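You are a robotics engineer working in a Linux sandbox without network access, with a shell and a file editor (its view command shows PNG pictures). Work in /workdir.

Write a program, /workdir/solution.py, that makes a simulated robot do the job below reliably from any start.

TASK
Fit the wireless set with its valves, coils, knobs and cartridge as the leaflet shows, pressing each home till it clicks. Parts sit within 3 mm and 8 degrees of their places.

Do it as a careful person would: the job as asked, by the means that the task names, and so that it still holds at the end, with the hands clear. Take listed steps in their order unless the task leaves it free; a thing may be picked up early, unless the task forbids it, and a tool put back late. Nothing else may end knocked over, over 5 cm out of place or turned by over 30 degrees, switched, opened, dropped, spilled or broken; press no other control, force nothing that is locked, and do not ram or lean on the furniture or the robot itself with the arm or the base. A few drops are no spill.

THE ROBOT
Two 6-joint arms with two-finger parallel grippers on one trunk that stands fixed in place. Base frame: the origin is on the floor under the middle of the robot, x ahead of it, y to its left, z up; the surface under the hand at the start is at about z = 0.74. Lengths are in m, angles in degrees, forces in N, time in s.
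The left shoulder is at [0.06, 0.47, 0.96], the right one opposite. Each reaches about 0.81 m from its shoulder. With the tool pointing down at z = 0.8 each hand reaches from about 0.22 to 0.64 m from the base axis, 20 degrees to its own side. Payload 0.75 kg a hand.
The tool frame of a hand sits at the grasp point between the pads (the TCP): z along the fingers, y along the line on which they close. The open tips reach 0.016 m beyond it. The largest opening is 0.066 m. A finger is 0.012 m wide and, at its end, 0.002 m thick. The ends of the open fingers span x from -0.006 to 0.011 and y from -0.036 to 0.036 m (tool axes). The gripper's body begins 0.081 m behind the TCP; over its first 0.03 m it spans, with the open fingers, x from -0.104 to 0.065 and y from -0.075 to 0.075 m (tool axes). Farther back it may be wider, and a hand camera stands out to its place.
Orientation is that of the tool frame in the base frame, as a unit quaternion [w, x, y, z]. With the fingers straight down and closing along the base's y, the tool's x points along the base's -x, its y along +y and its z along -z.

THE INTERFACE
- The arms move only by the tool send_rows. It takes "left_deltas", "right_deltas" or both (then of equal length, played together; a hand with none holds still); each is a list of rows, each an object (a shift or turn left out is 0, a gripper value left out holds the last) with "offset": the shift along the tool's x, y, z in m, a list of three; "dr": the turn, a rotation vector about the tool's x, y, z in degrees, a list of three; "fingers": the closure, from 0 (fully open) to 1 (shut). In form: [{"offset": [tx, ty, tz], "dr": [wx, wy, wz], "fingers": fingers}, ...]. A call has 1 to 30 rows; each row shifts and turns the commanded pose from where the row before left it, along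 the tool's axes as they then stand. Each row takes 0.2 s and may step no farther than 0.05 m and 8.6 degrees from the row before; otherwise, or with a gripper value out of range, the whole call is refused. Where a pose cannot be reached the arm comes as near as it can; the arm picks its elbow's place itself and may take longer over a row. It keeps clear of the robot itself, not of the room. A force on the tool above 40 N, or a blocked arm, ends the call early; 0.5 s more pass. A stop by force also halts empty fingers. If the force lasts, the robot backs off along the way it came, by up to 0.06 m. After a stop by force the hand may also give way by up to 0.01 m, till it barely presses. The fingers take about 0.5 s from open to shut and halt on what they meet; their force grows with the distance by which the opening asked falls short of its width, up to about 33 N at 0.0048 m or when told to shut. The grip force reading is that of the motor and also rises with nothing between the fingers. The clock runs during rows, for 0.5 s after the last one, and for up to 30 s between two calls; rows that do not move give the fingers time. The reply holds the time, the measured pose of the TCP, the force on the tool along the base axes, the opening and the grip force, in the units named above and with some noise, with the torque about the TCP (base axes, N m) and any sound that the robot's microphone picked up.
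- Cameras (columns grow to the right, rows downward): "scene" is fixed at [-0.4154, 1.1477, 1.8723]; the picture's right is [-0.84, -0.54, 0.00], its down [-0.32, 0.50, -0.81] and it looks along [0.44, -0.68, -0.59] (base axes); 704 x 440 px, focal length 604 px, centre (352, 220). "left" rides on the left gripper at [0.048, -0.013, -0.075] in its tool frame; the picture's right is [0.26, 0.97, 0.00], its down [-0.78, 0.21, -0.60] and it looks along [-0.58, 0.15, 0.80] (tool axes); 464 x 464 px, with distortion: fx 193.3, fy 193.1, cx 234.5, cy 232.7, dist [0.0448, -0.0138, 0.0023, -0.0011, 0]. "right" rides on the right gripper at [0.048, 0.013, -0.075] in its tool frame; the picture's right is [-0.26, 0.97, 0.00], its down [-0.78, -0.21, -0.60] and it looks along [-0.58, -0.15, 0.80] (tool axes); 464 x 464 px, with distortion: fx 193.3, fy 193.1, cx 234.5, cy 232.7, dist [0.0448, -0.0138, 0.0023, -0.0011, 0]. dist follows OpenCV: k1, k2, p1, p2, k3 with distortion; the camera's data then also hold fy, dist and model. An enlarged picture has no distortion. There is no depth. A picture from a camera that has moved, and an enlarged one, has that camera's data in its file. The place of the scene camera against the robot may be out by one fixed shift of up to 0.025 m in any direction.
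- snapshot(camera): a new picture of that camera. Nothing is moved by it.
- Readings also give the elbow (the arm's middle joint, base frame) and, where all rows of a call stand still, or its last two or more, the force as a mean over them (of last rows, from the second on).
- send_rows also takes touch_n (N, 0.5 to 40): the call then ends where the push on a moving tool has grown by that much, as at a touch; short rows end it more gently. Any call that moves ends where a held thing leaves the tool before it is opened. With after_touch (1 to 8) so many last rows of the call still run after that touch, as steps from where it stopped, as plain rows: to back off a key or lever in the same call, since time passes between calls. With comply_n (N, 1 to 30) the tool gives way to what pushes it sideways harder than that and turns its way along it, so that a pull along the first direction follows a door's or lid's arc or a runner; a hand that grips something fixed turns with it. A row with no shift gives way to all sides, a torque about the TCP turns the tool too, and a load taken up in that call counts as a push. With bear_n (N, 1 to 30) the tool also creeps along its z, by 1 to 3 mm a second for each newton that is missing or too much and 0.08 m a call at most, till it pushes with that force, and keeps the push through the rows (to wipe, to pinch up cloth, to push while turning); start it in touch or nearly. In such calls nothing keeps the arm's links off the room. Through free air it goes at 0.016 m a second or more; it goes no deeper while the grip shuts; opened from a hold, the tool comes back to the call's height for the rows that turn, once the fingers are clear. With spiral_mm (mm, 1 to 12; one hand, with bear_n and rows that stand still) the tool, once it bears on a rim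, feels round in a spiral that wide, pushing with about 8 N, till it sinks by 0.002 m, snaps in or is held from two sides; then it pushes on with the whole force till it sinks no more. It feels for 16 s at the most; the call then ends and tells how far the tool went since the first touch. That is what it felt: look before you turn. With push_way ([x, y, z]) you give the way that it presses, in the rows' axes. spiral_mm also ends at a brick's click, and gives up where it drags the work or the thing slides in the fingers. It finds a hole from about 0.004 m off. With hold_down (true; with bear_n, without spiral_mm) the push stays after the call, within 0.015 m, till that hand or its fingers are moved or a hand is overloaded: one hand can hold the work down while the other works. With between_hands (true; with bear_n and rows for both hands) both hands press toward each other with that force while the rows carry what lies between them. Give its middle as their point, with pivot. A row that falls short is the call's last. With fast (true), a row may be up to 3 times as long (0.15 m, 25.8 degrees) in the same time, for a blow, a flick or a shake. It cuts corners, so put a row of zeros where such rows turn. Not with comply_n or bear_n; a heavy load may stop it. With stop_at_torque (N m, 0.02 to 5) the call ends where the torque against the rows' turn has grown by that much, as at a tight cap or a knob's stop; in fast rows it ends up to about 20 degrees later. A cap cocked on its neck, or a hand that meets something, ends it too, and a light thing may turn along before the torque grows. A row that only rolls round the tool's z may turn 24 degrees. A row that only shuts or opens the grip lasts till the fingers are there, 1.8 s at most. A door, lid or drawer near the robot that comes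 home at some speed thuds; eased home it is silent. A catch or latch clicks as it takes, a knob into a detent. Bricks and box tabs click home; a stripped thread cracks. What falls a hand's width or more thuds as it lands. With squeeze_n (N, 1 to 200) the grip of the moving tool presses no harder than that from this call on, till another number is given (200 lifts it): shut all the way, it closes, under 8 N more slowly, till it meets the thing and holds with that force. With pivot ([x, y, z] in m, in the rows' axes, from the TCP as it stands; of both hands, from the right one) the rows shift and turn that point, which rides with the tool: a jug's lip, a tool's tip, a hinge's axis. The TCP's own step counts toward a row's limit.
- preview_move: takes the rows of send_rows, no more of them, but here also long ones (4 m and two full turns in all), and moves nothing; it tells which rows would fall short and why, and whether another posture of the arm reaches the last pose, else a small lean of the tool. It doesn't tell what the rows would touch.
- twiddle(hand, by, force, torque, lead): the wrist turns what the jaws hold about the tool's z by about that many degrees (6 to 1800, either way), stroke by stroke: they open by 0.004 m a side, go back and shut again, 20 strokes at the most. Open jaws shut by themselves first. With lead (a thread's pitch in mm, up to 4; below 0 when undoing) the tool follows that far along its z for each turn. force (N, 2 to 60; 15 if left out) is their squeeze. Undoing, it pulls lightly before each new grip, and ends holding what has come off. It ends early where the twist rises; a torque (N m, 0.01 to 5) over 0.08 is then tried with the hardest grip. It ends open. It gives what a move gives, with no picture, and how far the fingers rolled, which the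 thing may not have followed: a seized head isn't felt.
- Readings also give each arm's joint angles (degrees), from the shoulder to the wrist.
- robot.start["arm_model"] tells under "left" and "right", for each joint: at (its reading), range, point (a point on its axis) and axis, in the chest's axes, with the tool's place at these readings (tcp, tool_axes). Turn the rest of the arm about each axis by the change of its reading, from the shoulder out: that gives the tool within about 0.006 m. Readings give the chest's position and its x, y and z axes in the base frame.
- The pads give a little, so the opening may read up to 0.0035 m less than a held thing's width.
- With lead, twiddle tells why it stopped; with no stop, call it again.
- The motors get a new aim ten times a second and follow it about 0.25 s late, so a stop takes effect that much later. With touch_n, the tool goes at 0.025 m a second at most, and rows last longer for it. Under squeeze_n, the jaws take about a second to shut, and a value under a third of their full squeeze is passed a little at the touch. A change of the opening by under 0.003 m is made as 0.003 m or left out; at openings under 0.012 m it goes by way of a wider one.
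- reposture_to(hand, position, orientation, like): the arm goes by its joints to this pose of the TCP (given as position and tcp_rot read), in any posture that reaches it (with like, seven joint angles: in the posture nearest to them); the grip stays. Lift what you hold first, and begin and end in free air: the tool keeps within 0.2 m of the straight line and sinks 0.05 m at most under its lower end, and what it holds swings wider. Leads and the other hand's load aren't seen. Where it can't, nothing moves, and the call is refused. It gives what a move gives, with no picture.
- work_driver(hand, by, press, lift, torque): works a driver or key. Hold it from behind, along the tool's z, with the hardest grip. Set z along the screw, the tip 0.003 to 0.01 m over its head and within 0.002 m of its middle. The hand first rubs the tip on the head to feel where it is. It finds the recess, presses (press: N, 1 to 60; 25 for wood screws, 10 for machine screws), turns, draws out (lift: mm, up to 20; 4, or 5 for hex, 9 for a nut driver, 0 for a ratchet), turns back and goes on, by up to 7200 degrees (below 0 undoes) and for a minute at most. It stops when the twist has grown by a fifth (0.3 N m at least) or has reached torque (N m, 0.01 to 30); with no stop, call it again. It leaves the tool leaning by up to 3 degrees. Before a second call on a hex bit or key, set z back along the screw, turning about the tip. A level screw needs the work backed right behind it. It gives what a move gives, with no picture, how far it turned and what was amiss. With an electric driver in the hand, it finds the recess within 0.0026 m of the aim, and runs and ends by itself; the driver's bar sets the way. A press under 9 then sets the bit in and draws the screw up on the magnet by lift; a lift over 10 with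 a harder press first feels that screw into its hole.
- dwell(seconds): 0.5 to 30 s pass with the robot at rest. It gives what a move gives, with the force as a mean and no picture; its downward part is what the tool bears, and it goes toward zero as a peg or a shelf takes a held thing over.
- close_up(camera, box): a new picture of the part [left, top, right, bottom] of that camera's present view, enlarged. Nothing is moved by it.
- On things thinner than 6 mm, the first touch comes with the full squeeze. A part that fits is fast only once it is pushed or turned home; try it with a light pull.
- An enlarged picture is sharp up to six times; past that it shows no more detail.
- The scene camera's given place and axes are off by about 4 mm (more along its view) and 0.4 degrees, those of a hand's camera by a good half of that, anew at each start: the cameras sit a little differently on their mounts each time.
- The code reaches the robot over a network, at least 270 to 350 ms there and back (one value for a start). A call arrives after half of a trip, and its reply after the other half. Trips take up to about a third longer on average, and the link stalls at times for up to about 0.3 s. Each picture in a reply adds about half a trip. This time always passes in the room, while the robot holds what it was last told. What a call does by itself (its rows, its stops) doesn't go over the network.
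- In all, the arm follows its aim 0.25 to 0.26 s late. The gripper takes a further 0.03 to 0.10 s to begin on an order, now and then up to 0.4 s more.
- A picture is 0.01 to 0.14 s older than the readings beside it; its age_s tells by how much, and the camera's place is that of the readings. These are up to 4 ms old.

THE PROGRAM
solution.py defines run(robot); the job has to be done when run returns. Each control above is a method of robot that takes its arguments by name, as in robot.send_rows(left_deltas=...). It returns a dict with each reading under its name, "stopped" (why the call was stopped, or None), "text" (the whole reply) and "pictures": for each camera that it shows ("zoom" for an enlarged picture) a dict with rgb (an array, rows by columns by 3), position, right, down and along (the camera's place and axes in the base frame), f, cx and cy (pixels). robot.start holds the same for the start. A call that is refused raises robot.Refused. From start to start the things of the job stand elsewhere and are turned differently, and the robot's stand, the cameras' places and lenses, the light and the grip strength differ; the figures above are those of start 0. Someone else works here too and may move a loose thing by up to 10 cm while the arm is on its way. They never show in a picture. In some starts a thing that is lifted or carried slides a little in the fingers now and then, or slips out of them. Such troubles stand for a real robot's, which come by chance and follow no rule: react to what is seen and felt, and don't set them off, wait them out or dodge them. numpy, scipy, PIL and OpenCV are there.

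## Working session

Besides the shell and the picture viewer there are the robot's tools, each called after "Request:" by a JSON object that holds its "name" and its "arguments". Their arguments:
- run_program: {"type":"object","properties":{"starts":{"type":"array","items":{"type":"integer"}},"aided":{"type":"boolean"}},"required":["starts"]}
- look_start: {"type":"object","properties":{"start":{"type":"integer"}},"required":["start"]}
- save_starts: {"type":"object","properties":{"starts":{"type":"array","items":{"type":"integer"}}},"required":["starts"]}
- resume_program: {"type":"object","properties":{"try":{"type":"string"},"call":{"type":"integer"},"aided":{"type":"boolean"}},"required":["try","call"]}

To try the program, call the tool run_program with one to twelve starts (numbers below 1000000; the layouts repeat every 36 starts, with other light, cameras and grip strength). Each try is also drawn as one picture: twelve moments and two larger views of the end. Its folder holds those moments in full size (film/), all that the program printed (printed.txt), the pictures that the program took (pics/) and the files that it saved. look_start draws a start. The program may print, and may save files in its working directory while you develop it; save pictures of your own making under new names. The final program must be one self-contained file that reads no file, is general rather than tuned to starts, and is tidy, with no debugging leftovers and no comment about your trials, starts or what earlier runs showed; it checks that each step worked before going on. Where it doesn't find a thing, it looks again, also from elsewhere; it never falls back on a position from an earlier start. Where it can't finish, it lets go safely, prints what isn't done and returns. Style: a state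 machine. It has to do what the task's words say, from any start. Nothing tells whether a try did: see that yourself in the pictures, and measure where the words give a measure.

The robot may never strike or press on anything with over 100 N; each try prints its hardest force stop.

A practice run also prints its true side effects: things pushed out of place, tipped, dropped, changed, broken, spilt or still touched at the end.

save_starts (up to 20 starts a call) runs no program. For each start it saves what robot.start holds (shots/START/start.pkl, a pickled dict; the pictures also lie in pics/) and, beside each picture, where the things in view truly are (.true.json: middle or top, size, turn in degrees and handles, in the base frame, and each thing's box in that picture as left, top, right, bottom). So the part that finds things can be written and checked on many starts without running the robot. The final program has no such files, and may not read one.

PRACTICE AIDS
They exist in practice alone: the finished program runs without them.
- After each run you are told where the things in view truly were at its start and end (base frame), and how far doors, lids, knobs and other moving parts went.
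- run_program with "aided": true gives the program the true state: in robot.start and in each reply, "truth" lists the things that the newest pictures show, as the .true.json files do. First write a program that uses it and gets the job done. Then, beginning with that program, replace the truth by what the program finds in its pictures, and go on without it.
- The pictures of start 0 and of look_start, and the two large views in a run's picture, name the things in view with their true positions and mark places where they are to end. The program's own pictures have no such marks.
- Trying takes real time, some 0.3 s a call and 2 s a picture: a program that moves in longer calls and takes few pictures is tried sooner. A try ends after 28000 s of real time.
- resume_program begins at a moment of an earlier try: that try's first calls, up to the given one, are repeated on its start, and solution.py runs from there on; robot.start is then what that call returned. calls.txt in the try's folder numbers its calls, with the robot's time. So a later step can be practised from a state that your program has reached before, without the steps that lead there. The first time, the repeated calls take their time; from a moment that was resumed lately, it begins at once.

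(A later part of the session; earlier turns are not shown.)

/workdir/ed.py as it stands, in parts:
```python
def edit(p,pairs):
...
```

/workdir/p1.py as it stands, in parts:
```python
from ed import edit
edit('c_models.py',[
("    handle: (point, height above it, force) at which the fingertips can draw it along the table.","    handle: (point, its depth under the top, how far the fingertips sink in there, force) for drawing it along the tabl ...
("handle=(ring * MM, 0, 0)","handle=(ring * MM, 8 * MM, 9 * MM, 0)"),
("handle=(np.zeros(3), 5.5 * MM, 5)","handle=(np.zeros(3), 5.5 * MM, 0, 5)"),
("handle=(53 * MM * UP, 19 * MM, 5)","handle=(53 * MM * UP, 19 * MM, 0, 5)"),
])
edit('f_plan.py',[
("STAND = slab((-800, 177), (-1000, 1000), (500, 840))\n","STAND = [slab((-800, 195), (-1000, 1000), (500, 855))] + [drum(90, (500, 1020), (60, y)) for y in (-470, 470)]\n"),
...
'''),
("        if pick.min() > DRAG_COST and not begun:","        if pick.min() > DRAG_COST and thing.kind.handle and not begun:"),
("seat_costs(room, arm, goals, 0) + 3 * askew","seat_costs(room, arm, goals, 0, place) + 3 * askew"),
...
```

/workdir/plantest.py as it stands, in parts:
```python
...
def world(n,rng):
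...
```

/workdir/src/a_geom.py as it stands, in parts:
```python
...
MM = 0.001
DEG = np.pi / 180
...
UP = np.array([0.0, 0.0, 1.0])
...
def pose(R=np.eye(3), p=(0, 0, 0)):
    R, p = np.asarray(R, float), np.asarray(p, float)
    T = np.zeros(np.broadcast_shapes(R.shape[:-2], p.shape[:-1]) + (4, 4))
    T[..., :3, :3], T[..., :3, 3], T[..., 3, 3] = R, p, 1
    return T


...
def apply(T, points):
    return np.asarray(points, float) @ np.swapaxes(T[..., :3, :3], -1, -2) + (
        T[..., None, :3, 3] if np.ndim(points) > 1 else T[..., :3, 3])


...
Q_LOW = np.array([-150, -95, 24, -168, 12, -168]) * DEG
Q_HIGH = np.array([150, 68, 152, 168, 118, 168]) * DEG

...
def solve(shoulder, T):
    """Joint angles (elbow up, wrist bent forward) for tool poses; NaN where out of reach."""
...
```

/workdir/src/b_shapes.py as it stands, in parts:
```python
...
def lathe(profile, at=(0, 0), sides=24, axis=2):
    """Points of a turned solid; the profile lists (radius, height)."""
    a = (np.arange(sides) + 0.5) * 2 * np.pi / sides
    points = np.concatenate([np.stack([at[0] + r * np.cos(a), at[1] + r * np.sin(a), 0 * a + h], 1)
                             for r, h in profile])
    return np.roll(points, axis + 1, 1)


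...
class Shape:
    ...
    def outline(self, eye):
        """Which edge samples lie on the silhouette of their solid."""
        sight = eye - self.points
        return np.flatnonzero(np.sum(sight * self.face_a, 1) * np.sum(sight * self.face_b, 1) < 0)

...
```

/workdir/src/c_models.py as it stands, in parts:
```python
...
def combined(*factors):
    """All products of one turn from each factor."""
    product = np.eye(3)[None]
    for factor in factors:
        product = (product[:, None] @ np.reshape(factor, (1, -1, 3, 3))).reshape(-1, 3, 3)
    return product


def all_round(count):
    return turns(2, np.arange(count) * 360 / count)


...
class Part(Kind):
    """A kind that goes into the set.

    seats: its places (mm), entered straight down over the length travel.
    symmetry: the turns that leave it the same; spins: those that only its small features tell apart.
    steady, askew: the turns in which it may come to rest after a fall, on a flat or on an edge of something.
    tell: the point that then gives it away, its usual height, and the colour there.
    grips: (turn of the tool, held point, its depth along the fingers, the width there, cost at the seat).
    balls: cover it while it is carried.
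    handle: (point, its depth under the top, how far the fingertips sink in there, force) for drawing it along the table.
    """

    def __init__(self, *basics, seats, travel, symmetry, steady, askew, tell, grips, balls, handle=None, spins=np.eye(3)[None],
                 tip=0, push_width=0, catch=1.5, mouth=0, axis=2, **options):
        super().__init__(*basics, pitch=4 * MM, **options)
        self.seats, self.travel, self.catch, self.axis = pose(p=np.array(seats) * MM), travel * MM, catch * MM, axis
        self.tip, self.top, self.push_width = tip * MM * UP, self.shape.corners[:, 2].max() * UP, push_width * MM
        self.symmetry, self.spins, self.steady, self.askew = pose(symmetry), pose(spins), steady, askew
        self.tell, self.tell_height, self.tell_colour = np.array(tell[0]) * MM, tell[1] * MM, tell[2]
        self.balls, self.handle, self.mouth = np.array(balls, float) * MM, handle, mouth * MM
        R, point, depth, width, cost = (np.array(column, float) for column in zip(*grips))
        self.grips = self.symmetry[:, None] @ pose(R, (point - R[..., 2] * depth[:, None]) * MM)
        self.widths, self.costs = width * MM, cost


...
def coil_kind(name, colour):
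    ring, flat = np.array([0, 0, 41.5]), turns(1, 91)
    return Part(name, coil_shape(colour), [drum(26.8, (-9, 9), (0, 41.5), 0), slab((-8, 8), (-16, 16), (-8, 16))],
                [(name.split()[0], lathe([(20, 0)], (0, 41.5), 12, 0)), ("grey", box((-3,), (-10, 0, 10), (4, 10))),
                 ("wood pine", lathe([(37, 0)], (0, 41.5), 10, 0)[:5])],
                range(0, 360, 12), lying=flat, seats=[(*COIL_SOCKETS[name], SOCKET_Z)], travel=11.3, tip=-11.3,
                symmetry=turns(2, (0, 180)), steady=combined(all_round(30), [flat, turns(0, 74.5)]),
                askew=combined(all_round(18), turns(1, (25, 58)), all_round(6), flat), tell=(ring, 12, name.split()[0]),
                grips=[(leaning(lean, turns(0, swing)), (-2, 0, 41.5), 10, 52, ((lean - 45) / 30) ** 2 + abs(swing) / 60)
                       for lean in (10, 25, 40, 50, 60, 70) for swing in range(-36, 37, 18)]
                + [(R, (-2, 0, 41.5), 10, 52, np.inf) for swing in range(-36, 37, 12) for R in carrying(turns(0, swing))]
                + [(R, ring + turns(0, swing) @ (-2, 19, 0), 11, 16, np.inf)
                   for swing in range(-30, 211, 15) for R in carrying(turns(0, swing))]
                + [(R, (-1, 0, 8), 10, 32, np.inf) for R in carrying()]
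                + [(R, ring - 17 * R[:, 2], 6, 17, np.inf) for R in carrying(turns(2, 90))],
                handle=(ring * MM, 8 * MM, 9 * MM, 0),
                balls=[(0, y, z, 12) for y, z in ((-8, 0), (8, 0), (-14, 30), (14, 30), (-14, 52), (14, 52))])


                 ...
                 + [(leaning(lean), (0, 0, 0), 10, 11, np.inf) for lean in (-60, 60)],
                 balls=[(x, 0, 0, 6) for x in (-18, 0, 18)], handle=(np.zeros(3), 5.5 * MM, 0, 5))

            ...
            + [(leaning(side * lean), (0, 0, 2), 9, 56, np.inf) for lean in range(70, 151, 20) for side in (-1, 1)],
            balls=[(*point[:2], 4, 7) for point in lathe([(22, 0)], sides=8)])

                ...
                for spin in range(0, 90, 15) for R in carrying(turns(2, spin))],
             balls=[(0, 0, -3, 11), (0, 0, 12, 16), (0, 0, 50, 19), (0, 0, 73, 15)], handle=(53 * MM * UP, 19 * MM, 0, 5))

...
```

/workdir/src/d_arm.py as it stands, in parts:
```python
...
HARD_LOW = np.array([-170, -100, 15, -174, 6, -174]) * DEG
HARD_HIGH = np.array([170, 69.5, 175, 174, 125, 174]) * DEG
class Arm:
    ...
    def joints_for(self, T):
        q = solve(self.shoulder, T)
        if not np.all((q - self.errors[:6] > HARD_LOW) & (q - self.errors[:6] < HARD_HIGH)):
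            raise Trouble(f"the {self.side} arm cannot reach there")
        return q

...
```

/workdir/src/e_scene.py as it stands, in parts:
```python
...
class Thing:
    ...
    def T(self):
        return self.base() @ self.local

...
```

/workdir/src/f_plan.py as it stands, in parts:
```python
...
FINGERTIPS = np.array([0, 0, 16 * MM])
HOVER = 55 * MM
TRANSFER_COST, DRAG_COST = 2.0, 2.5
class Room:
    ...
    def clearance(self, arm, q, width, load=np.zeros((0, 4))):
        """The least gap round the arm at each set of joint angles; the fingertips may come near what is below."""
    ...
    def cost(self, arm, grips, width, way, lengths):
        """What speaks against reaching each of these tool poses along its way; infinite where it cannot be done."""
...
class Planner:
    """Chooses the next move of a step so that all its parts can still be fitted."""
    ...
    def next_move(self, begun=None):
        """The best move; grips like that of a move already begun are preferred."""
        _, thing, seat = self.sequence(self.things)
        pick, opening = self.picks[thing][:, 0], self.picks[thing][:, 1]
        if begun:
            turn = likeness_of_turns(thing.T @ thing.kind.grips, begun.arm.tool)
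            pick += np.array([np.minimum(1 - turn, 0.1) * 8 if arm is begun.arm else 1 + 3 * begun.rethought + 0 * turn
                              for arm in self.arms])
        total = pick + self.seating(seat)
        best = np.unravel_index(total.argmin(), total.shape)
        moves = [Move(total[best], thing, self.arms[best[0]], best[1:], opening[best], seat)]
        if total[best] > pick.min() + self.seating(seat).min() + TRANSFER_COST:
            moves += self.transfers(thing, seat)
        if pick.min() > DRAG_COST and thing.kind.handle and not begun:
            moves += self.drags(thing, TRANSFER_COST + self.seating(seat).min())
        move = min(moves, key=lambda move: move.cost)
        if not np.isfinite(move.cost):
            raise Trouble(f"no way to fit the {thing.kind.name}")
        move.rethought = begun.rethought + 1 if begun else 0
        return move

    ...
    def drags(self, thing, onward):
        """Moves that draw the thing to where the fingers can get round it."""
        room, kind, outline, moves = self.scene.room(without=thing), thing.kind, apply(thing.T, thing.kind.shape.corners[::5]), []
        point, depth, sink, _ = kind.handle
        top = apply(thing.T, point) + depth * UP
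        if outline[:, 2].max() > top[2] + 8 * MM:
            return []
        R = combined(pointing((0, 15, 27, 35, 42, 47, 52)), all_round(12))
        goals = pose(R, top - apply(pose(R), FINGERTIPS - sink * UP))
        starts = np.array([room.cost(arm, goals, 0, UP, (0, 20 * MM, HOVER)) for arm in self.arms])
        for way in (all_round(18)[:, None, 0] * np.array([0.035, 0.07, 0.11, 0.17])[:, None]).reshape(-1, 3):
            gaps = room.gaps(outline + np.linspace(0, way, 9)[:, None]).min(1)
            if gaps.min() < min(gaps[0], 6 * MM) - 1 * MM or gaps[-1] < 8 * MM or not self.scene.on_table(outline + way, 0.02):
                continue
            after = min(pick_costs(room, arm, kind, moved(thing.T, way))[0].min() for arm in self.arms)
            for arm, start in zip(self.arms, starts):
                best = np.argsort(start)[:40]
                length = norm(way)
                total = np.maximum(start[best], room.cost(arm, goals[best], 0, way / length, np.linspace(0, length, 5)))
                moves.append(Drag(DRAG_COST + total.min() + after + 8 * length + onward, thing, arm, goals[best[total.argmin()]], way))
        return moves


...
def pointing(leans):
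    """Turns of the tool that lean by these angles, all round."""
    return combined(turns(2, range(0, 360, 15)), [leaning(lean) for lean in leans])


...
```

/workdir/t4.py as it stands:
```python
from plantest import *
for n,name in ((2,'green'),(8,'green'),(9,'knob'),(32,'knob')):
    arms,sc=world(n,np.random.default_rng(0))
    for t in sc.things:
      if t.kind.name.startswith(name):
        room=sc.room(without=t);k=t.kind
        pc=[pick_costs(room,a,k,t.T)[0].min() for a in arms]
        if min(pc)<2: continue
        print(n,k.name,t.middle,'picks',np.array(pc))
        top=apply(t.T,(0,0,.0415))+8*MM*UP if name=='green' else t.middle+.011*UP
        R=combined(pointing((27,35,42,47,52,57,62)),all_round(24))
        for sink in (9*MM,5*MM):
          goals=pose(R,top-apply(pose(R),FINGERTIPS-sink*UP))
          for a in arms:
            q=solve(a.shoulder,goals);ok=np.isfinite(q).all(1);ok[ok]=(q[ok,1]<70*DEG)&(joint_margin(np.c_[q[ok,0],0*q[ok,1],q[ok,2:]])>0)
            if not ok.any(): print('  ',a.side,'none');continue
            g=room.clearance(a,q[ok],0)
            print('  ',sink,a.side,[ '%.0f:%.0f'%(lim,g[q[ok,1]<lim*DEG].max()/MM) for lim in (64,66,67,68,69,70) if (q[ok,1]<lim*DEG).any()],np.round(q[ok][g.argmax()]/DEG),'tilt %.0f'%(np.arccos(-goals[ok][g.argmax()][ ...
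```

```bash
cd /workdir && cat src/e_scene.py; cat src/e_find.py
```

```text
# ---------------------------------------------------------------- what is where

class Thing:
    """Its pose is kept against what it was seen from or is fixed to, so that it gains from later calibration."""

    def __init__(self, kind):
        self.kind, self.range, self.merit, self.seat = kind, np.inf, 0.0, None

    def fix(self, base, T):
        self.base, self.local = base, inverse(base()) @ T

    def sighted(self, view, fit):
        self.fix(lambda: view.arm.camera(view.read, view.arm.errors), fit.T)
        self.range, self.merit = norm(self.middle - view.T[:3, 3]), merit(fit)

    @property
    def T(self):
        return self.base() @ self.local

    @property
    def middle(self):
        return apply(self.T, self.kind.middle)

    def yields_to(self, other):
        """Whether this is a poorer reading of the same spot."""
        inside = np.abs(apply(inverse(other.T), self.middle) - other.kind.middle) < np.ptp(other.kind.shape.corners, axis=0) / 2
        rivals = self.kind is other.kind or self.kind in BLOCKS and other.kind in BLOCKS
        return rivals and not self.seat and self.merit < other.merit and inside[:2 if self.kind in BLOCKS else 3].all()


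class Seat:
    """A place in the set for one part."""

    def __init__(self, kind, local):
        self.kind, self.local, self.thing = kind, local, None
        self.home, self.pushes = False, 0


class Scene:
    """The set, the table's bounds (near, far, right, left) and the things found so far."""

    def __init__(self, arms):
        self.calibration, self.things = Calibration(arms), []
        self.seats = [Seat(kind, local) for kind in PARTS for local in kind.seats]
        self.bounds, self.bound_ranges = np.array([0.17, 0.83, -0.7, 0.5]), np.full(4, np.inf)
        self.doubted = False

    def place_of(self, seat):
        return self.calibration.T @ seat.local

    def next_seats(self):
        """The unfinished seats of the leaflet's first unfinished step."""
        steps = ([seat for seat in self.seats if seat.kind in step and not seat.home] for step in STEPS)
        return next((seats for seats in steps if seats), [])

    def put(self, thing, seat, offset):
        """Note that a part stands in this seat."""
        thing.base, thing.local = lambda: self.calibration.T, seat.local @ offset
        thing.seat, seat.thing = seat, thing

    def vacate(self, seat):
        """Note that the part in this seat counts as loose again."""
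        seat.thing.seat, seat.thing, seat.pushes = None, None, 0

    def lacks(self, kind):
        return sum(thing.kind is kind for thing in self.things) < kind.count

    def loose(self, kind):
        return [thing for thing in self.things if thing.kind is kind and thing.seat is None]

    def bodies(self, without=None):
        """The kinds and poses of all that is known, but for one thing or a list of them."""
        return ([(RADIO, self.calibration.T)] if self.calibration.places else []) + [
            (thing.kind, thing.T) for thing in self.things if thing not in np.ravel(without)]

    def room(self, without=None, filled=()):
        return Room(self.bodies(without) + [(seat.kind, self.place_of(seat)) for seat in filled], self.bounds)

    def others(self, view, without=None, radio=None):
        """The shapes that may hide something in this view or lie behind it; radio is where the view shows the set."""
        amend = np.eye(4) if radio is None else radio @ inverse(self.calibration.T)
        return [(gripper_shape(view.width), view.T @ inverse(view.arm.mount))] + [
            (kind.shape, amend @ T) for kind, T in self.bodies(without) if kind is not without]

    def hidden(self, view, kinds):
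        """The pixels taken up by the hand, the seated parts and all things of these kinds."""
        return view.covered(self.others(view)[:1] + [(kind.envelope, T) for kind, T in self.bodies() if kind in kinds]
                            + [(thing.kind.envelope, thing.T) for thing in self.things if thing.seat])

    def fit_set(self, views, guess, doubt):
        """The set's pose in views taken from one place, from a guess that is good to doubt (mm)."""
        others = self.others(views[0], RADIO)
        seen = Edges(views[0], RADIO.shape, guess, others).points
        frame = guess @ pose(p=seen.mean(0) if len(seen) else RADIO.middle)
        return match(views, RADIO, guess, doubt * np.array([1, 1, 0.7, 0.2, 0.2, 0.25]), others, frame)

    def calibrate(self, views, fit):
        arm, T = views[0].arm, fit.T
        jump = norm(apply(T, RADIO.middle) - apply(self.calibration.T, RADIO.middle)) if self.calibration.places else 0
        fit = Fit(views, RADIO.shape, T, [0.03] * 3 + [0.1] * 3, self.others(views[0], RADIO), 1.5 * MM)
        self.calibration.add(views[0], fit, set_moved=arm.errors.any() and jump > 30 * MM)
        for view in views:
            view.T = arm.camera(view.read, arm.errors)

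    def sight_set(self, view):
        """Find the set in a whole view and calibrate on it; tells whether it showed."""
        hidden, fits = self.hidden(view, ()), []
        if self.calibration.places:
            if colour_score(view, RADIO, self.calibration.T, hidden)[1].mean() < 0.15:
                return False
            fits.append(self.fit_set([view], self.calibration.T, 10 if view.arm.errors.any() else 22))
        if not fits or fits[0].support < 0.7:
            guesses = [fit.T for fit in fits] + candidates(view, RADIO, hidden, (0.2, 0.7, -0.4, 0.3))
            fits += [self.fit_set([view], guess, 12) for guess in guesses]
        fit, views = max(fits, key=merit, default=None), [view]
        if fit and fit.support > 0.5 and fit.count > 70:
            views.append(view.arm.look(apply(fit.T, fit.edges[0].points.mean(0)), 0.3))
            fit = self.fit_set(views, fit.T, 4)
            if fit.support > 0.65:
                self.calibrate(views, fit)
                return True
        return False

    def sight_round(self, arm, point, size, last=None):
        """A whole and an enlarged view of a place on the set, and the set's pose in them.

        last is the pose as it was just seen from nearby; it stands where little of the set shows.
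        """
        views = [arm.look(), arm.look(point, size)]
        if last is not None:
            spread, frame = np.repeat([1.5 * MM, 0.6 * DEG], 3), pose(p=point)
            fit = Fit(views, RADIO.shape, last, spread, self.others(views[0], RADIO, last), 2.5 * MM, frame)
            say('   set tracked', views[0].n, mm(inverse(frame) @ fit.T @ inverse(last) @ frame), '%.2f %d' % (fit.support, fit.count))
            if fit.support > 0.6:
                return views, fit.T
        fit = self.fit_set(views, self.calibration.T, 7)
        if fit.support < 0.6:
            fit = max(fit, self.fit_set(views, self.calibration.T, 14), key=merit)
        say('   set', views[0].n, mm(inverse(self.calibration.T) @ fit.T), '%.2f %d' % (fit.support, fit.count))
        if fit.count > 30 and fit.support > np.interp(fit.count, (30, 50, 120), (0.8, 0.6, 0.45)):
            return views, fit.T
        if last is None and len(Edges(views[0], RADIO.shape, self.calibration.T, self.others(views[0], RADIO)).points) > 100:
            self.doubted = True
            raise Trouble("the set is not where it was")
        return views, self.calibration.T if last is None else last

    def sight_edges(self, view):
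        """Update those bounds of the table that this view shows from nearer than before."""
        lines = np.arange(0.05, 1.05, 5 * MM), np.arange(-0.85, 0.65, 5 * MM)
        grid, eye = box(*lines, (TABLE_Z,)).reshape(len(lines[0]), -1, 3), view.T[:3, 3]
        wood = view.read_off(np.where(self.hidden(view, KINDS), np.nan, view.likeness("wood pine brown")), grid)
        wood[norm(grid - eye) > 0.65] = np.nan
        for k, (axis, outward, least) in enumerate(((0, -1, -0.33), (0, 1, 0.78), (1, -1, 0.55), (1, 1, 0.4))):
            low, high = self.bounds[2:] if axis == 0 else self.bounds[:2]
            strip = np.compress((lines[1 - axis] > low + 0.04) & (lines[1 - axis] < high - 0.04), wood, 1 - axis)
            seen = np.isfinite(strip).sum(1 - axis)
            share = np.where(seen > 15, np.nansum(strip, 1 - axis) / np.maximum(seen, 1), np.nan)
            step = np.nan_to_num(np.convolve(share, np.repeat([-1, 1], 4) * outward / 4, "same"))
            step *= (lines[axis] * outward > least) & (np.roll(share, -3 * outward) < 0.15)
            edge = lines[axis][step.argmax()] - 2.5 * MM
            distance = np.hypot(edge - eye[axis], eye[2] - TABLE_Z)
            if step.max() > 0.5 and distance < self.bound_ranges[k]:
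                self.bounds[k], self.bound_ranges[k] = edge, distance

    def measure(self, arm, kind, guess, thing=None):
        """An enlarged view of a thing that lies about here, and its best fit."""
        view, tilt = arm.look(apply(guess, kind.middle), 1.5 * kind.size + 0.02), 8 if kind is VALVE else 2
        return view, match([view], kind, guess, (9, 9, 5, tilt, tilt, 10), self.others(view, thing))

    def confirm(self, arm, thing):
        """Measure a part anew; tells whether it is still there."""
        view, fit = self.measure(arm, thing.kind, thing.T, thing)
        if merit(fit) < 0.6:
            fit = max(fit, match([view], thing.kind, thing.T, (9, 9, 10, 20, 20, 10), self.others(view, thing)), key=merit)
            say('  loosely %.2f' % merit(fit))
        if merit(fit) > 0.48:
            thing.sighted(view, fit)
        return merit(fit) > 0.48

    def observe(self, arm, wanted=()):
        """Look from where the arm is: refit what is in sight, add what is new and forget what is gone."""
        view = arm.look()
        self.sight_set(view)
        if not arm.errors.any():
            return
        for rank, kind in enumerate(KINDS[1:], 1):
            hidden, confirmed = self.hidden(view, KINDS[:min(rank, 2)]), set()
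            for guess in candidates(view, kind, hidden, self.bounds):
                middle = apply(guess, kind.middle)
                distance = norm(middle - view.T[:3, 3])
                thing = next((t for t in self.loose(kind) if norm(t.middle - middle) < 0.35 * kind.size), None)
                confirmed.add(thing)
                if distance < (0.8 * thing.range if thing else 0.55) or thing and thing.merit < 0.7 and distance < 0.4:
                    zoom, fit = self.measure(arm, kind, guess, thing)
                    if merit(fit) > (0.8 * thing.merit if thing else 0.45):
                        thing = thing or Thing(kind)
                        thing.sighted(zoom, fit)
                        confirmed.add(thing)
                        self.things += [thing] * (thing not in self.things)
            for thing in set(self.loose(kind)) - confirmed:
                names, points = kind.probes[0]
                own = view.read_off(np.where(hidden, np.nan, view.likeness(names)), apply(thing.T, points))
                if np.nan_to_num(own, nan=1).mean() < 0.2 and norm(thing.middle - view.T[:3, 3]) < 0.3:
                    self.things.remove(thing)
        for kind in wanted:
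            self.find_strays(view, kind)
        self.things = [thing for thing in self.things if not any(thing.yields_to(other) for other in self.things)]
        self.sight_edges(view)

    def find_strays(self, view, kind):
        """Look for a missing part that lies askew or on top of something."""
        room, eye = self.room(), view.T[:3, 3]
        known, points = self.others(view), []
        for ray in odd_spots(view, kind, known, self.hidden(view, [LEAFLET])):
            line = eye + np.arange(0.08, 0.5, 2 * MM)[:, None] * ray
            gaps = np.minimum(room.gaps(line), line[:, 2] - TABLE_Z)
            near = (gaps < kind.tell_height) & (np.minimum.accumulate(gaps) > 0)
            points += [point for point in line[1:][near[1:] & ~near[:-1]] if self.on_table(point[None], 0) and ray[2] < -0.3]
        for point in points[:5]:
            if self.lacks(kind):
                zoom = view.arm.look(point, 1.2 * kind.size + 2 * norm(kind.tell - kind.middle) + 0.02)
                fit = match_any_way(zoom, kind, unit(point - eye), point[2] - kind.tell_height, self.others(zoom))
                say('  stray', zoom.n, kind.name, point / MM, fit and apply(fit.T, kind.middle) / MM, fit and 'tilt %.0f merit %.2f' % (np.arccos(fit.T[2, 2]) / DEG, merit(fit)))
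                fit and overlay('stray', zoom, [(kind.shape, fit.T, self.others(zoom))])
                if fit and merit(fit) > 0.52:
                    self.things.append(Thing(kind))
                    self.things[-1].sighted(zoom, fit)

    def on_table(self, points, margin):
        return np.all((points[:, :2] > self.bounds[::2] + margin) & (points[:, :2] < self.bounds[1::2] - margin))

    def free_spots(self, room, kind):
        """Resting poses for a part, well clear of everything."""
        x0, x1, y0, y1 = self.bounds + np.array([1, -1, 1, -1]) * (kind.size / 2 + 15 * MM)
        points = box(np.arange(x0, min(x1, 0.62), 0.02), np.arange(y0, y1, 0.02), (TABLE_Z + 0.01,))
        gaps, spots = room.gaps(points) - kind.size / 2, []
        while len(points) and gaps.max() > 12 * MM and len(spots) < 50:
            spots.append(points[np.argmax(np.minimum(gaps, 0.05) - 0.1 * np.abs(points[:, 1]))] * (1, 1, 0))
            apart = norm(points[:, :2] - spots[-1][:2]) > 0.03 + 0.1 * abs(spots[-1][1])
            points, gaps = points[apart], gaps[apart]
        rests = kind.resting(combined(all_round(12 if len(kind.headings) > 1 else 6), kind.lying))
        return moved(rests, np.reshape(spots, (-1, 1, 3))).reshape(-1, 4, 4)


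# ---------------------------------------------------------------- finding things in pictures

def colour_score(view, kind, poses, hidden):
    """How well the kind's probes show their colours at these poses, and the share of each group that is in sight."""
    score, sight = 1.0, []
    for names, points in kind.probes:
        values = view.read_off(np.where(hidden, np.nan, view.likeness(names)), apply(poses, points))
        seen = np.isfinite(values).mean(-1)
        score = score * (np.nan_to_num(values).mean(-1) + 0.5 * (1 - seen))
        sight.append(seen)
    return score ** (1 / len(kind.probes)), np.array(sight)


def candidates(view, kind, hidden, area):
    """Poses within the area (x0, x1, y0, y1) at which the colours suggest such a thing on the table, best first."""
    names, points = kind.probes[0]
    rests = kind.resting(kind.headings @ kind.lying[0])
    keys = apply(rests, points.mean(0))
    grid = np.stack(np.meshgrid(np.arange(*area[:2], kind.pitch), np.arange(*area[2:], kind.pitch), [0]), -1)[:, :, 0]
    key_colour = np.nan_to_num(view.read_off(view.likeness(names) * ~hidden, grid + keys[:, 2].mean() * UP))
    seeds = grid[ndimage.uniform_filter(key_colour, int(25 * MM / kind.pitch) | 1) > 0.18]
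    seeds = seeds[::1 + len(seeds) * len(rests) // 150000]
    poses = moved(rests, seeds[:, None] - keys * (1, 1, 0)).reshape(-1, 4, 4)
    score, sight = colour_score(view, kind, poses, hidden)
    good = np.flatnonzero((score > 0.6) & (sight.min(0) > 0.3))
    poses, found = poses[good[np.argsort(-score[good])]], []
    while len(poses) and len(found) <= kind.count:
        found.append(poses[0])
        poses = poses[norm(apply(poses, kind.middle) - apply(poses[0], kind.middle)) > 0.35 * kind.size]
    return found


def odd_spots(view, kind, known, hidden):
    """Rays along which the part's telling colour shows although nothing known has it there, best first."""
    expected, tell = view.render(known), kind.tell_colour
    colour, *spread = CLASSES[tell]
    alike = norm((hue(expected) - hue(colour)) / spread) < 2.2
    layer = view.likeness(tell) * ~view.spread(alike & np.any(expected != WOOD, -1), 2)
    if kind is KNOB:
        layer = np.maximum(layer, 3 * view.likeness("marks") * ~view.spread(np.any(expected != PANEL, -1), 2))
    width = {KNOB: 16, VALVE: 5, CARTRIDGE: 3}.get(kind, 12)
    layer = cv2.GaussianBlur((layer * ~hidden).astype(np.float32), (0, 0), width)
    rows, columns = np.nonzero((layer == ndimage.maximum_filter(layer, 25)) & (layer > 0.15))
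    return unit(view.rays(np.c_[columns, rows][np.argsort(-layer[rows, columns])]))


def match_any_way(view, kind, ray, floor, others):
    """The best fit of a part whose telling point is seen along this ray, however it rests on a floor of that height."""
    eye, fits = view.T[:3, 3], []
    shifts = box(*[np.linspace(-9, 9, 11) * kind.size / 70] * 2, (0,))
    for turned, tilt in ((kind.steady, 3), (kind.askew, 12)):
        rough = []
        for T in kind.resting(turned, floor):
            tell = apply(T, kind.tell)
            distance = (tell[2] - eye[2]) / ray[2]
            T = moved(T, eye + distance * ray - tell)
            edges = Edges(view, kind.shape, T, others, spacing=5)
            edges.thin_out(120)
            if len(edges.points) > 12:
                blur = float(np.clip(np.round(1 * MM * view.f / distance), 1, 8))
                scores = np.average(edges.agreement(edges.pixels(moved(T, shifts)), blur), 1, edges.weights)
                rough.append((scores.max(), moved(T, shifts[scores.argmax()])))
        fits += [match([view], kind, T, (5, 5, 3 + tilt / 2, tilt, tilt, 9), others, pose(p=apply(T, kind.tell)))
                 for _, T in sorted(rough, key=lambda pair: -pair[0])[:4]]
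        if max(map(merit, fits), default=0) > 0.7:
            break
    return max(fits, key=merit, default=None)


def level_frame(kind, T):
    """Upright axes at the thing's middle, with x along its own z axis if that lies flat."""
    along = T[:3, 2] if abs(T[2, 2]) < 0.8 else T[:3, 0]
    return pose(rot(2, heading(along)), apply(T, kind.middle))


def merit(fit):
    return fit.support * min(fit.count / 60, 1)


def match(views, kind, guess, spread, others, frame=None, spun=True):
    """A kind's pose in views taken from one place; spread is the doubt of the guess along and about frame."""
    frame, spread = level_frame(kind, guess) if frame is None else frame, np.array(spread) * np.repeat([MM, DEG], 3)
    start = seek(views[0], kind.shape, guess, spread, others, frame)[0]
    fit = Fit(views, kind.shape, guess, spread, others, 0.3 * spread[:3].max(), frame, start)
    if spun and len(kind.spins) > 1:
        spins = kind.spins
        outlines = [Edges(views[-1], kind.shape, fit.T @ spin, others) for spin in spins]
        spin = spins[np.argmax([np.sum(e.agreement(e.pixels(fit.T @ spin), 1.4) - 0.3) if len(e.points) > 3 else 0
                                for e, spin in zip(outlines, spins)])]
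        guess, fit.T = guess @ spin, fit.T @ spin
    return Fit(views, kind.shape, guess, spread, others, 0.15 * spread[:3].max(), frame, fit.T)


def match_seated(views, kind, place, others):
    """The pose of a part that stands upright in its seat, at whatever height."""
    heights = np.arange(-1 * MM, kind.travel + 1 * MM, 0.4 * MM)
    poses = place @ moved((kind.spins if kind is KNOB else np.eye(4)[None])[:, None], heights[:, None] * UP).reshape(-1, 4, 4)
    edges = Edges(views[-1], kind.shape, moved(place, 2 * MM * UP), others)
    best = np.average(edges.agreement(edges.pixels(poses), 1.4), 1, edges.weights).argmax() if len(edges.points) > 3 else 0
    return Fit(views, kind.shape, poses[best], np.repeat([0.5 * MM, 3 * MM, 2 * DEG], (2, 1, 3)), others, 1.2 * MM)
```

```bash
cd /workdir && ./t2.py 2 8 9 32 2>/dev/null || python3 t2.py 2 8 9 32
```

```text
(no output)
```

View /workdir/v/m.png

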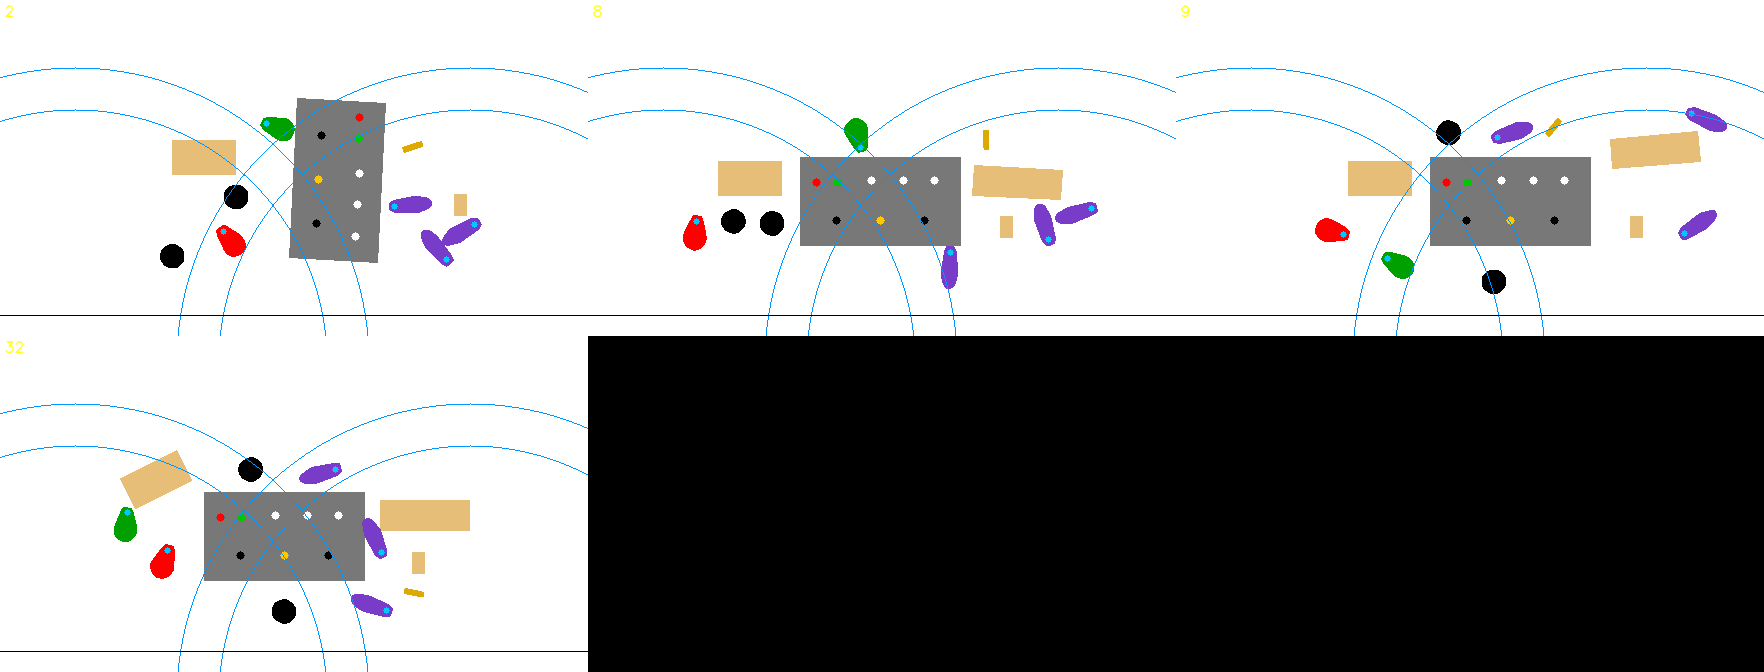

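```bash
cd /workdir && for s in 2 8; do echo == $s; grep -n -E "MOVE green|on handle|drawn|grip (left|right)|at grip|^width|TROUBLE" runs/035_start$s/trace.txt | awk '/MOVE green/{f=1} f' | head -50 | cut -c1-170; done; python3 t4.py
```

```text
== 2
523:MOVE green coil left 6.1 [617.7 -19.8 747.9] drag [-65.8  23.9   0. ]
527:   on handle [-0.6  0.7 -0.6] [-5.   8.1  5.1]
528:   drawn [ 7.4 -6.1 -6.7]
543:MOVE green coil left 8.0 [623.7 -33.8 745.8] drag [-65.8  23.9   0. ]
549:MOVE green coil left 6.7 [611.3 -43.7 744.8] drag [-53.6  45.    0. ]
553:   on handle [ 1.8  0.9 -0.2] [-7.6  9.3  4.1]
554:   drawn [ 6.8 -6.  -7. ]
566:MOVE green coil left 3.4 [603.4  14.  750.2] transfer
575:   grip left 3.4 opening 34 tilt 44 True
578:at grip [ 21.    4.2 -10.8  -3.1   4.9   0.4] [ 5.2 -4.7 17.9]
579:width 0.0 16.0
580:TROUBLE the fingers missed the green coil
583:MOVE green coil left 3.4 [590.2  -6.7 764.1] transfer
594:MOVE green coil left 3.4 [597.2  57.  745.4] transfer
601:   grip left 3.1 opening 34 tilt 31 True
604:at grip [-5.5  0.1 -4.8 -0.1 -1.  -0. ] [-1.2  3.   7.6]
605:width 14.0 16.0
622:MOVE green coil right 0.9 [408.8  49.8 746.4] 
628:   grip right 0.8 opening 66 tilt 31 True
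631:at grip [-0.   1.   0.7 -0.6 -0.4  0.6] [-3.5 -9.3  3.4]
632:width 52.9 52.0
679:   grip right 0.8 opening 56 tilt 16 True
682:at grip [-0.3 -0.4 -0.5 -0.9  0.2 -0.5] [-6.1 -4.1  2.5]
683:width 35.8 38.0
759:   grip right 1.5 opening 46 tilt 34 True
762:at grip [-0.3  0.4  0.3 -2.1  0.8 -0.9] [-6.5  0.4  3.6]
763:width 35.8 38.0
834:   grip right 0.0 opening 56 tilt 35 True
837:at grip [ 0.  -0.5  0.2  1.2  0.1  0.2] [-5.3 -0.4  2.7]
838:width 36.4 38.0
== 8
356:MOVE green coil left 9.8 [592.    8.1 748.6] drag [ 29.5 167.4   0. ]
360:   on handle [1.5 0.5 2. ] [12.6 -6.1 -0.4]
361:   drawn [ 9.9 -3.6 -5.6]
372:MOVE green coil left 6.9 [590.4  12.3 749.1] drag [ 29.5 167.4   0. ]
376:   on handle [ 0.3 -1.7  1.8] [ 6.4 -4.4  6.6]
377:   drawn [ 9.2 -5.9 -2.2]
385:MOVE green coil left 9.1 [585.3   7.7 750. ] drag [ 19.1 108.3   0. ]
389:   on handle [ 0.4 -1.7  1.9] [-11.1   6.1   5.7]
390:   drawn [11.4 -5.2 -5.8]
401:MOVE green coil right 11.7 [584.9   1.3 749.2] drag [  19.1 -108.3    0. ]
405:   on handle [1.5 3.  7.9] [-14.7 -10.    8. ]
406:   drawn [ 0.3 10.7  3.1]
413:MOVE green coil right 10.1 [586.2   0.8 750.5] drag [  19.1 -108.3    0. ]
417:   on handle [ 4.1  0.8 12.2] [ 3.7 -1.5 16.7]
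418:   drawn [-4.3  7.7  4.4]
425:MOVE green coil right 10.0 [585.8  -0.3 750. ] drag [  19.1 -108.3    0. ]
429:   on handle [1.2 3.6 7.5] [1.2 1.5 4.8]
430:   drawn [6.1 6.9 0.8]
437:MOVE green coil right 9.8 [586.3  -0.3 750.4] drag [  19.1 -108.3    0. ]
441:   on handle [-2.4  2.7  7.3] [-25.6 -23.1  19. ]
442:   drawn [ 1.9 11.5  3.2]
449:MOVE green coil left 10.3 [580.4  -4.7 749.1] drag [ 29.5 167.4   0. ]
453:   on handle [1.4 0.5 4. ] [ 5.6 -1.4  6.8]
455:TROUBLE the left arm was stopped: stopped in row 24 (left hand): the arm was blocked (hand on something outside); the commanded pose is now the measured one
458:MOVE green coil left 9.9 [581.8  -2.4 750.9] drag [ 29.5 167.4   0. ]
462:   on handle [ 0.7 -1.7  2. ] [-13.    5.7   3.9]
463:   drawn [11.1 -4.4 -5.2]
471:MOVE green coil left 7.4 [580.3   4.  749.9] drag [ 19.1 108.3   0. ]
475:   on handle [19.8  6.3 33.8] [14.1  1.7 30.8]
476:   drawn [10.6 -5.  -6.1]
486:MOVE green coil left 6.4 [579.3  -0.1 749.8] drag [ 19.1 108.3   0. ]
490:   on handle [ 2.2 -1.7  6.3] [-11.8   7.4   8.4]
491:   drawn [10.4 -6.1 -4.6]
501:MOVE green coil left 6.3 [579.5   1.3 749.9] drag [ 19.1 108.3   0. ]
505:   on handle [ 4.2 -0.5  6.1] [10.3 -4.5  4.3]
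506:   drawn [11.9 -5.3 -5.3]
516:MOVE green coil left 6.4 [575.5   0.7 750. ] drag [ 19.1 108.3   0. ]
520:   on handle [ 1.9 -1.5  6.3] [-3.5  3.2  6.6]
521:   drawn [11.8 -5.8 -4.8]
531:MOVE green coil left 6.4 [570.5  -0.4 750.2] drag [ 19.1 108.3   0. ]
535:   on handle [ 3.1 -0.3  6.9] [ 2.5 -0.9  4.6]
536:   drawn [11.1 -5.8 -6.1]
545:MOVE green coil left 6.1 [571.6   9.6 751.1] drag [ 19.1 108.3   0. ]
549:   on handle [ 1.8 -1.8  6.4] [-10.7   6.9   7.9]
550:   drawn [ 6.8 -4.  -4.8]
560:MOVE green coil left 5.9 [571.6  18.8 750.7] drag [12.2 68.9  0. ]
564:   on handle [ 4.8 -0.7  5.2] [ 3.  -1.6  5.4]
565:   drawn [ 9.8 -7.5 -2.9]
574:MOVE green coil left 5.8 [575.1  11.9 750.3] transfer
579:   grip left 5.5 opening 34 tilt 44 True
2 green coil [ 0.616 -0.011  0.749] picks [inf inf]
   left none
   0.009000000000000001 right ['64:-20', '66:-17', '67:-17', '68:-10', '69:-10', '70:-6'] [ 44.  70.  39. -33.  38.  65.] tilt 42
   0.005 left ['70:17'] [-41.  69.  45. -14.  14.  91.] tilt 52
   0.005 right ['64:-21', '66:-18', '67:-11', '68:-11', '69:-6', '70:-6'] [ 45.  69.  41. -33.  37.  66.] tilt 42
8 green coil [0.597 0.008 0.749] picks [inf inf]
   0.009000000000000001 left ['66:-15', '67:-15', '68:-9', '69:-5', '70:-5'] [-35.  68.  45. -41.  29.  55.] tilt 47
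   0.009000000000000001 right ['68:-21', '69:-21', '70:-16'] [ 40.  70.  42.  10.  21. -27.] tilt 47
   0.005 left ['64:-31', '66:-14', '67:-7', '68:-6', '69:-6', '70:-3'] [-35.  69.  39. -29.  36.  58.] tilt 42
   0.005 right ['68:-29', '69:-18', '70:-10'] [ 36.  70.  44.  50.  25. -63.] tilt 52
9 knob [0.604 0.001 0.751] picks [inf inf]
   0.009000000000000001 left ['66:-4', '67:3', '68:10', '69:10', '70:10'] [-36.  68.  45. -39.  29. 157.] tilt 47
   0.009000000000000001 right ['66:-14', '67:-12', '68:-11', '69:-10', '70:-10'] [  36.   68.   44.   38.   29. -156.] tilt 47
   0.005 left ['64:-5', '66:3', '67:11', '68:11', '69:11', '70:12'] [-36.  69.  39. -27.  36. 161.] tilt 42
   0.005 right ['64:-34', '66:-13', '67:-11', '68:-6', '69:-6', '70:0'] [  36.   70.   38.   27.   36. -160.] tilt 42
32 knob [0.602 0.053 0.751] picks [7.161   inf]
   0.009000000000000001 left ['64:4', '66:5', '67:5', '68:9', '69:9', '70:9'] [-29.  67.  44. -42.  46. 160.] tilt 42
   right none
   0.005 left ['64:7', '66:7', '67:11', '68:11', '69:11', '70:16'] [-34.  70.  31. -14.  55. 152.] tilt 27
   right none
```

```bash
cd /workdir && for s in 9 7 11; do echo == $s; grep -n -E "MOVE|on handle|drawn|TROUBLE" runs/033_start$s/trace.txt | grep -A3 drag | head -30 | cut -c1-170; done; grep -n -E "MOVE|on handle|drawn|TROUBLE" runs/035_start2/trace.txt | head -20; cat ed.py
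```

```text
== 9
178:MOVE knob left 5.5 [590.7  15.3 750.3] drag [12.2 68.9  0. ]
183:MOVE knob left 5.8 [606.5   4.7 751. ] drag [-12.2  68.9   0. ]
187:   on handle [1.  0.3 1.1] [-6.3  4.9  2. ]
188:   drawn [ 8.3 -7.5  0. ]
191:MOVE knob left 2.7 [589.2  68.4 752.6] transfer
--
476:MOVE valve right 5.2 [ 587.1 -163.8  755.3] drag [ 12.2 -68.9   0. ]
481:MOVE valve right 3.3 [ 597.5 -138.7  758.3] 
666:MOVE valve right 1.5 [ 638.2 -597.7  756.6] 
683:TROUBLE the right arm was stopped: stopped in row 7 (right hand): the held thing left the tool; the commanded pose is now the measured one
== 7
641:MOVE valve right 4.8 [ 580.  -407.5  756.9] drag [35. -0.  0.]
645:   on handle [2.6 0.6 4.4] [2.4 1.1 5.5]
646:   drawn [-8.6 -1.6  3.9]
660:MOVE valve right 4.8 [ 584.  -405.1  759.3] drag [26.8 22.5  0. ]
665:   on handle [ 1.4 -1.5  5.2] [-7.9 -2.8  7.9]
666:   drawn [-8.7 -3.8  2.4]
680:MOVE valve right 4.9 [ 577.4 -405.8  755.2] drag [35. -0.  0.]
684:   on handle [ 0.5 -1.3  2.1] [-8.1 -1.4  3.2]
685:   drawn [-9.2 -0.5  2.4]
688:MOVE valve right 4.8 [ 588.8 -410.3  755.6] drag [35. -0.  0.]
692:   on handle [0.7 0.8 2.4] [1.6 1.5 4.1]
693:   drawn [-7.  -2.5  5.8]
720:MOVE valve right 3.3 [ 586.4 -405.6  756.7] transfer
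== 11
60:MOVE cartridge right 0.8 [ 565.5 -338.1  743.3] 
183:MOVE knob left 0.4 [447.5  85.5 747.8] 
265:TROUBLE the left arm cannot reach there
280:MOVE knob right 0.0 [355.4  20.2 752.7] 
372:MOVE knob left 2.2 [310.7 236.6 750.5] transfer
397:MOVE knob right 0.1 [279.2  54.9 751. ] 
468:MOVE red coil right 0.7 [353.   87.1 748. ] 
523:MOVE green coil left 6.1 [617.7 -19.8 747.9] drag [-65.8  23.9   0. ]
527:   on handle [-0.6  0.7 -0.6] [-5.   8.1  5.1]
528:   drawn [ 7.4 -6.1 -6.7]
543:MOVE green coil left 8.0 [623.7 -33.8 745.8] drag [-65.8  23.9   0. ]
549:MOVE green coil left 6.7 [611.3 -43.7 744.8] drag [-53.6  45.    0. ]
553:   on handle [ 1.8  0.9 -0.2] [-7.6  9.3  4.1]
554:   drawn [ 6.8 -6.  -7. ]
566:MOVE green coil left 3.4 [603.4  14.  750.2] transfer
580:TROUBLE the fingers missed the green coil
583:MOVE green coil left 3.4 [590.2  -6.7 764.1] transfer
594:MOVE green coil left 3.4 [597.2  57.  745.4] transfer
622:MOVE green coil right 0.9 [408.8  49.8 746.4] 
669:MOVE valve right 0.8 [ 426.9 -331.7  757.9] 
def edit(p,pairs):
    p='/workdir/src/'+p;s=open(p).read()
    for a,b in pairs:
        if isinstance(a,tuple):
            i=s.index(a[0]);j=s.index(a[1],i) if a[1] else len(s);s=s[:i]+b+s[j:]
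        else:
            assert a in s,a
            s=s.replace(a,b)
    open(p,'w').write(s)
```

```bash
cd /workdir && cat > p2.py <<'EOF'
from ed import edit
edit('a_geom.py',[("Q_HIGH = np.array([150, 68, 152","Q_HIGH = np.array([150, 69, 152")])
edit('c_models.py',[
("    handle: (point, its depth under the top, how far the fingertips sink in there, force) for drawing it along the table.",
 "    handle: (point, height of the fingertips over it, their push) for drawing it along the table."),
("askew, tell, grips, balls, handle=None, spins","askew, tell, grips, balls, handle, spins"),
("handle=(ring * MM, 8 * MM, 9 * MM, 0)","handle=(ring * MM, 3.5 * MM, 2)"),
("handle=(np.zeros(3), 5.5 * MM, 0, 5)","handle=(np.zeros(3), 5.5 * MM, 5)"),
("handle=(53 * MM * UP, 19 * MM, 0, 5)","handle=(53 * MM * UP, 19 * MM, 5)"),
("for point in lathe([(22, 0)], sides=8)])","for point in lathe([(22, 0)], sides=8)], handle=(11.5 * MM * UP, 11.5 * MM, 5))"),
])
edit('f_plan.py',[
("if pick.min() > DRAG_COST and thing.kind.handle and not begun","if pick.min() > DRAG_COST and not begun"),
(("        point, depth, sink, _ = kind.handle","        starts = "),
"""        point, height, _ = kind.handle
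        tip = apply(thing.T, point) + height * UP
        if outline[:, 2].max() > tip[2] + 12 * MM:
            return []
        R = combined(pointing((0, 15, 27, 35, 42, 47, 52)), all_round(24))
        goals = pose(R, tip - apply(pose(R), FINGERTIPS))
"""),
])
edit('d_arm.py',[("if not np.all((q - self.errors[:6] > HARD_LOW) & (q - self.errors[:6] < HARD_HIGH)):",
 "if not np.all(np.abs(np.clip(q - self.errors[:6], HARD_LOW, HARD_HIGH) - q + self.errors[:6]) < 1.5 * DEG):")])
EOF
python3 p2.py && ./build.sh && (timeout 280 python3 plantest.py 2 8 5 20 > /tmp/a.txt 2>&1 & timeout 280 python3 plantest.py 9 32 15 27 > /tmp/b.txt 2>&1; wait; cat /tmp/a.txt /tmp/b.txt)
```

```text
2 ~Gl170:18.8 ~Gl70:5.9 24s
8 ~Gl110:15.5 40s
5 >Rl75:3.7 >Gl90:3.7 Vr40:3.8 31s
20 Kl40:3.6 28s
9 ~Kl70:5.6 >Vr105:3.1 37s
32 ~Kl70:5.6 ~Vr35:5.1 67s
15 >Rl90:6.4 >Rr60:4.1 21s
27 Cr33:3.9 ~Vr70:5.1 12s
```

```bash
cd /workdir && cat > t5.py <<'EOF'
from plantest import *
for n,name in ((2,'green'),(8,'green')):
    arms,sc=world(n,np.random.default_rng(0))
    for t in sc.things:
      if t.kind.name.startswith(name):
        room=sc.room(without=t);k=t.kind
        tip=apply(t.T,k.handle[0])+k.handle[1]*UP
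        print(n,tip,t.T[:3,2])
        R=combined(pointing((0, 15, 27, 35, 42, 47, 52)), all_round(24));goals=pose(R,tip-apply(pose(R),FINGERTIPS))
        for a in arms:
            c=room.cost(a,goals,0,UP,(0,20*MM,HOVER))
            for i in np.argsort(c)[:4]:
                q=solve(a.shoulder,goals[i]);print('  ',a.side,'%.1f'%c[i],np.round(q/DEG),'tilt %.0f'%(np.arccos(-goals[i][2,2])/DEG),'gap %.1f'%(room.clearance(a,q[None],0)[0]/MM) if np.isfinite(q).all() else '')
        p=Planner(sc,arms,[t],[s for s in sc.seats if s.kind is k])
        for m in sorted(p.drags(t,0),key=lambda m:m.cost)[:6]: print('   ',m.arm.side,'%.1f'%m.cost,m.way/MM)
EOF
python3 t5.py
```

```text
2 [ 0.611 -0.024  0.752] [-0.342 -0.94  -0.017]
   left 0.9 [-41.  68.  48. -15.  13. -88.] tilt 52 gap 15.5
   left 0.9 [ -41.   68.   48.  -15.   13. -103.] tilt 52 gap 10.2
   left 0.9 [-41.  68.  48. -15.  13.  17.] tilt 52 gap 11.4
   left 0.9 [-41.  68.  48. -15.  13.   2.] tilt 52 gap 13.8
   right inf [39. nan nan nan nan nan] tilt 0 
   right inf [39. nan nan nan nan nan] tilt 0 
   right inf [39. nan nan nan nan nan] tilt 0 
   right inf [39. nan nan nan nan nan] tilt 0 
    left 16.8 [ 85.    147.224   0.   ]
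    left 18.2 [55.    95.263  0.   ]
    left inf [70. -0.  0.]
    right inf [70. -0.  0.]
    left inf [110.  -0.   0.]
    right inf [110.  -0.   0.]
8 [0.61  0.011 0.752] [ 0.966  0.259 -0.017]
   left 9.9 [-35.  68.  42. -30.  35.  60.] tilt 42 gap -4.5
   left 10.5 [-35.  68.  42. -30.  35. 150.] tilt 42 gap -4.9
   left inf [-47.  67.  50.  60.  29. 162.] tilt 52 gap -44.3
   left inf [-47.  67.  50.  60.  29. 177.] tilt 52 gap -45.2
   right inf [41. nan nan nan nan nan] tilt 0 
   right inf [41. nan nan nan nan nan] tilt 0 
   right inf [41. nan nan nan nan nan] tilt 0 
   right inf [41. nan nan nan nan nan] tilt 0 
    left 13.5 [ 19.101 108.329   0.   ]
    left 13.6 [35.    60.622  0.   ]
    left 13.7 [55.    95.263  0.   ]
    left 13.8 [12.155 68.937  0.   ]
    left 13.8 [ 29.52  167.417   0.   ]
    left 18.1 [17.5   30.311  0.   ]
```

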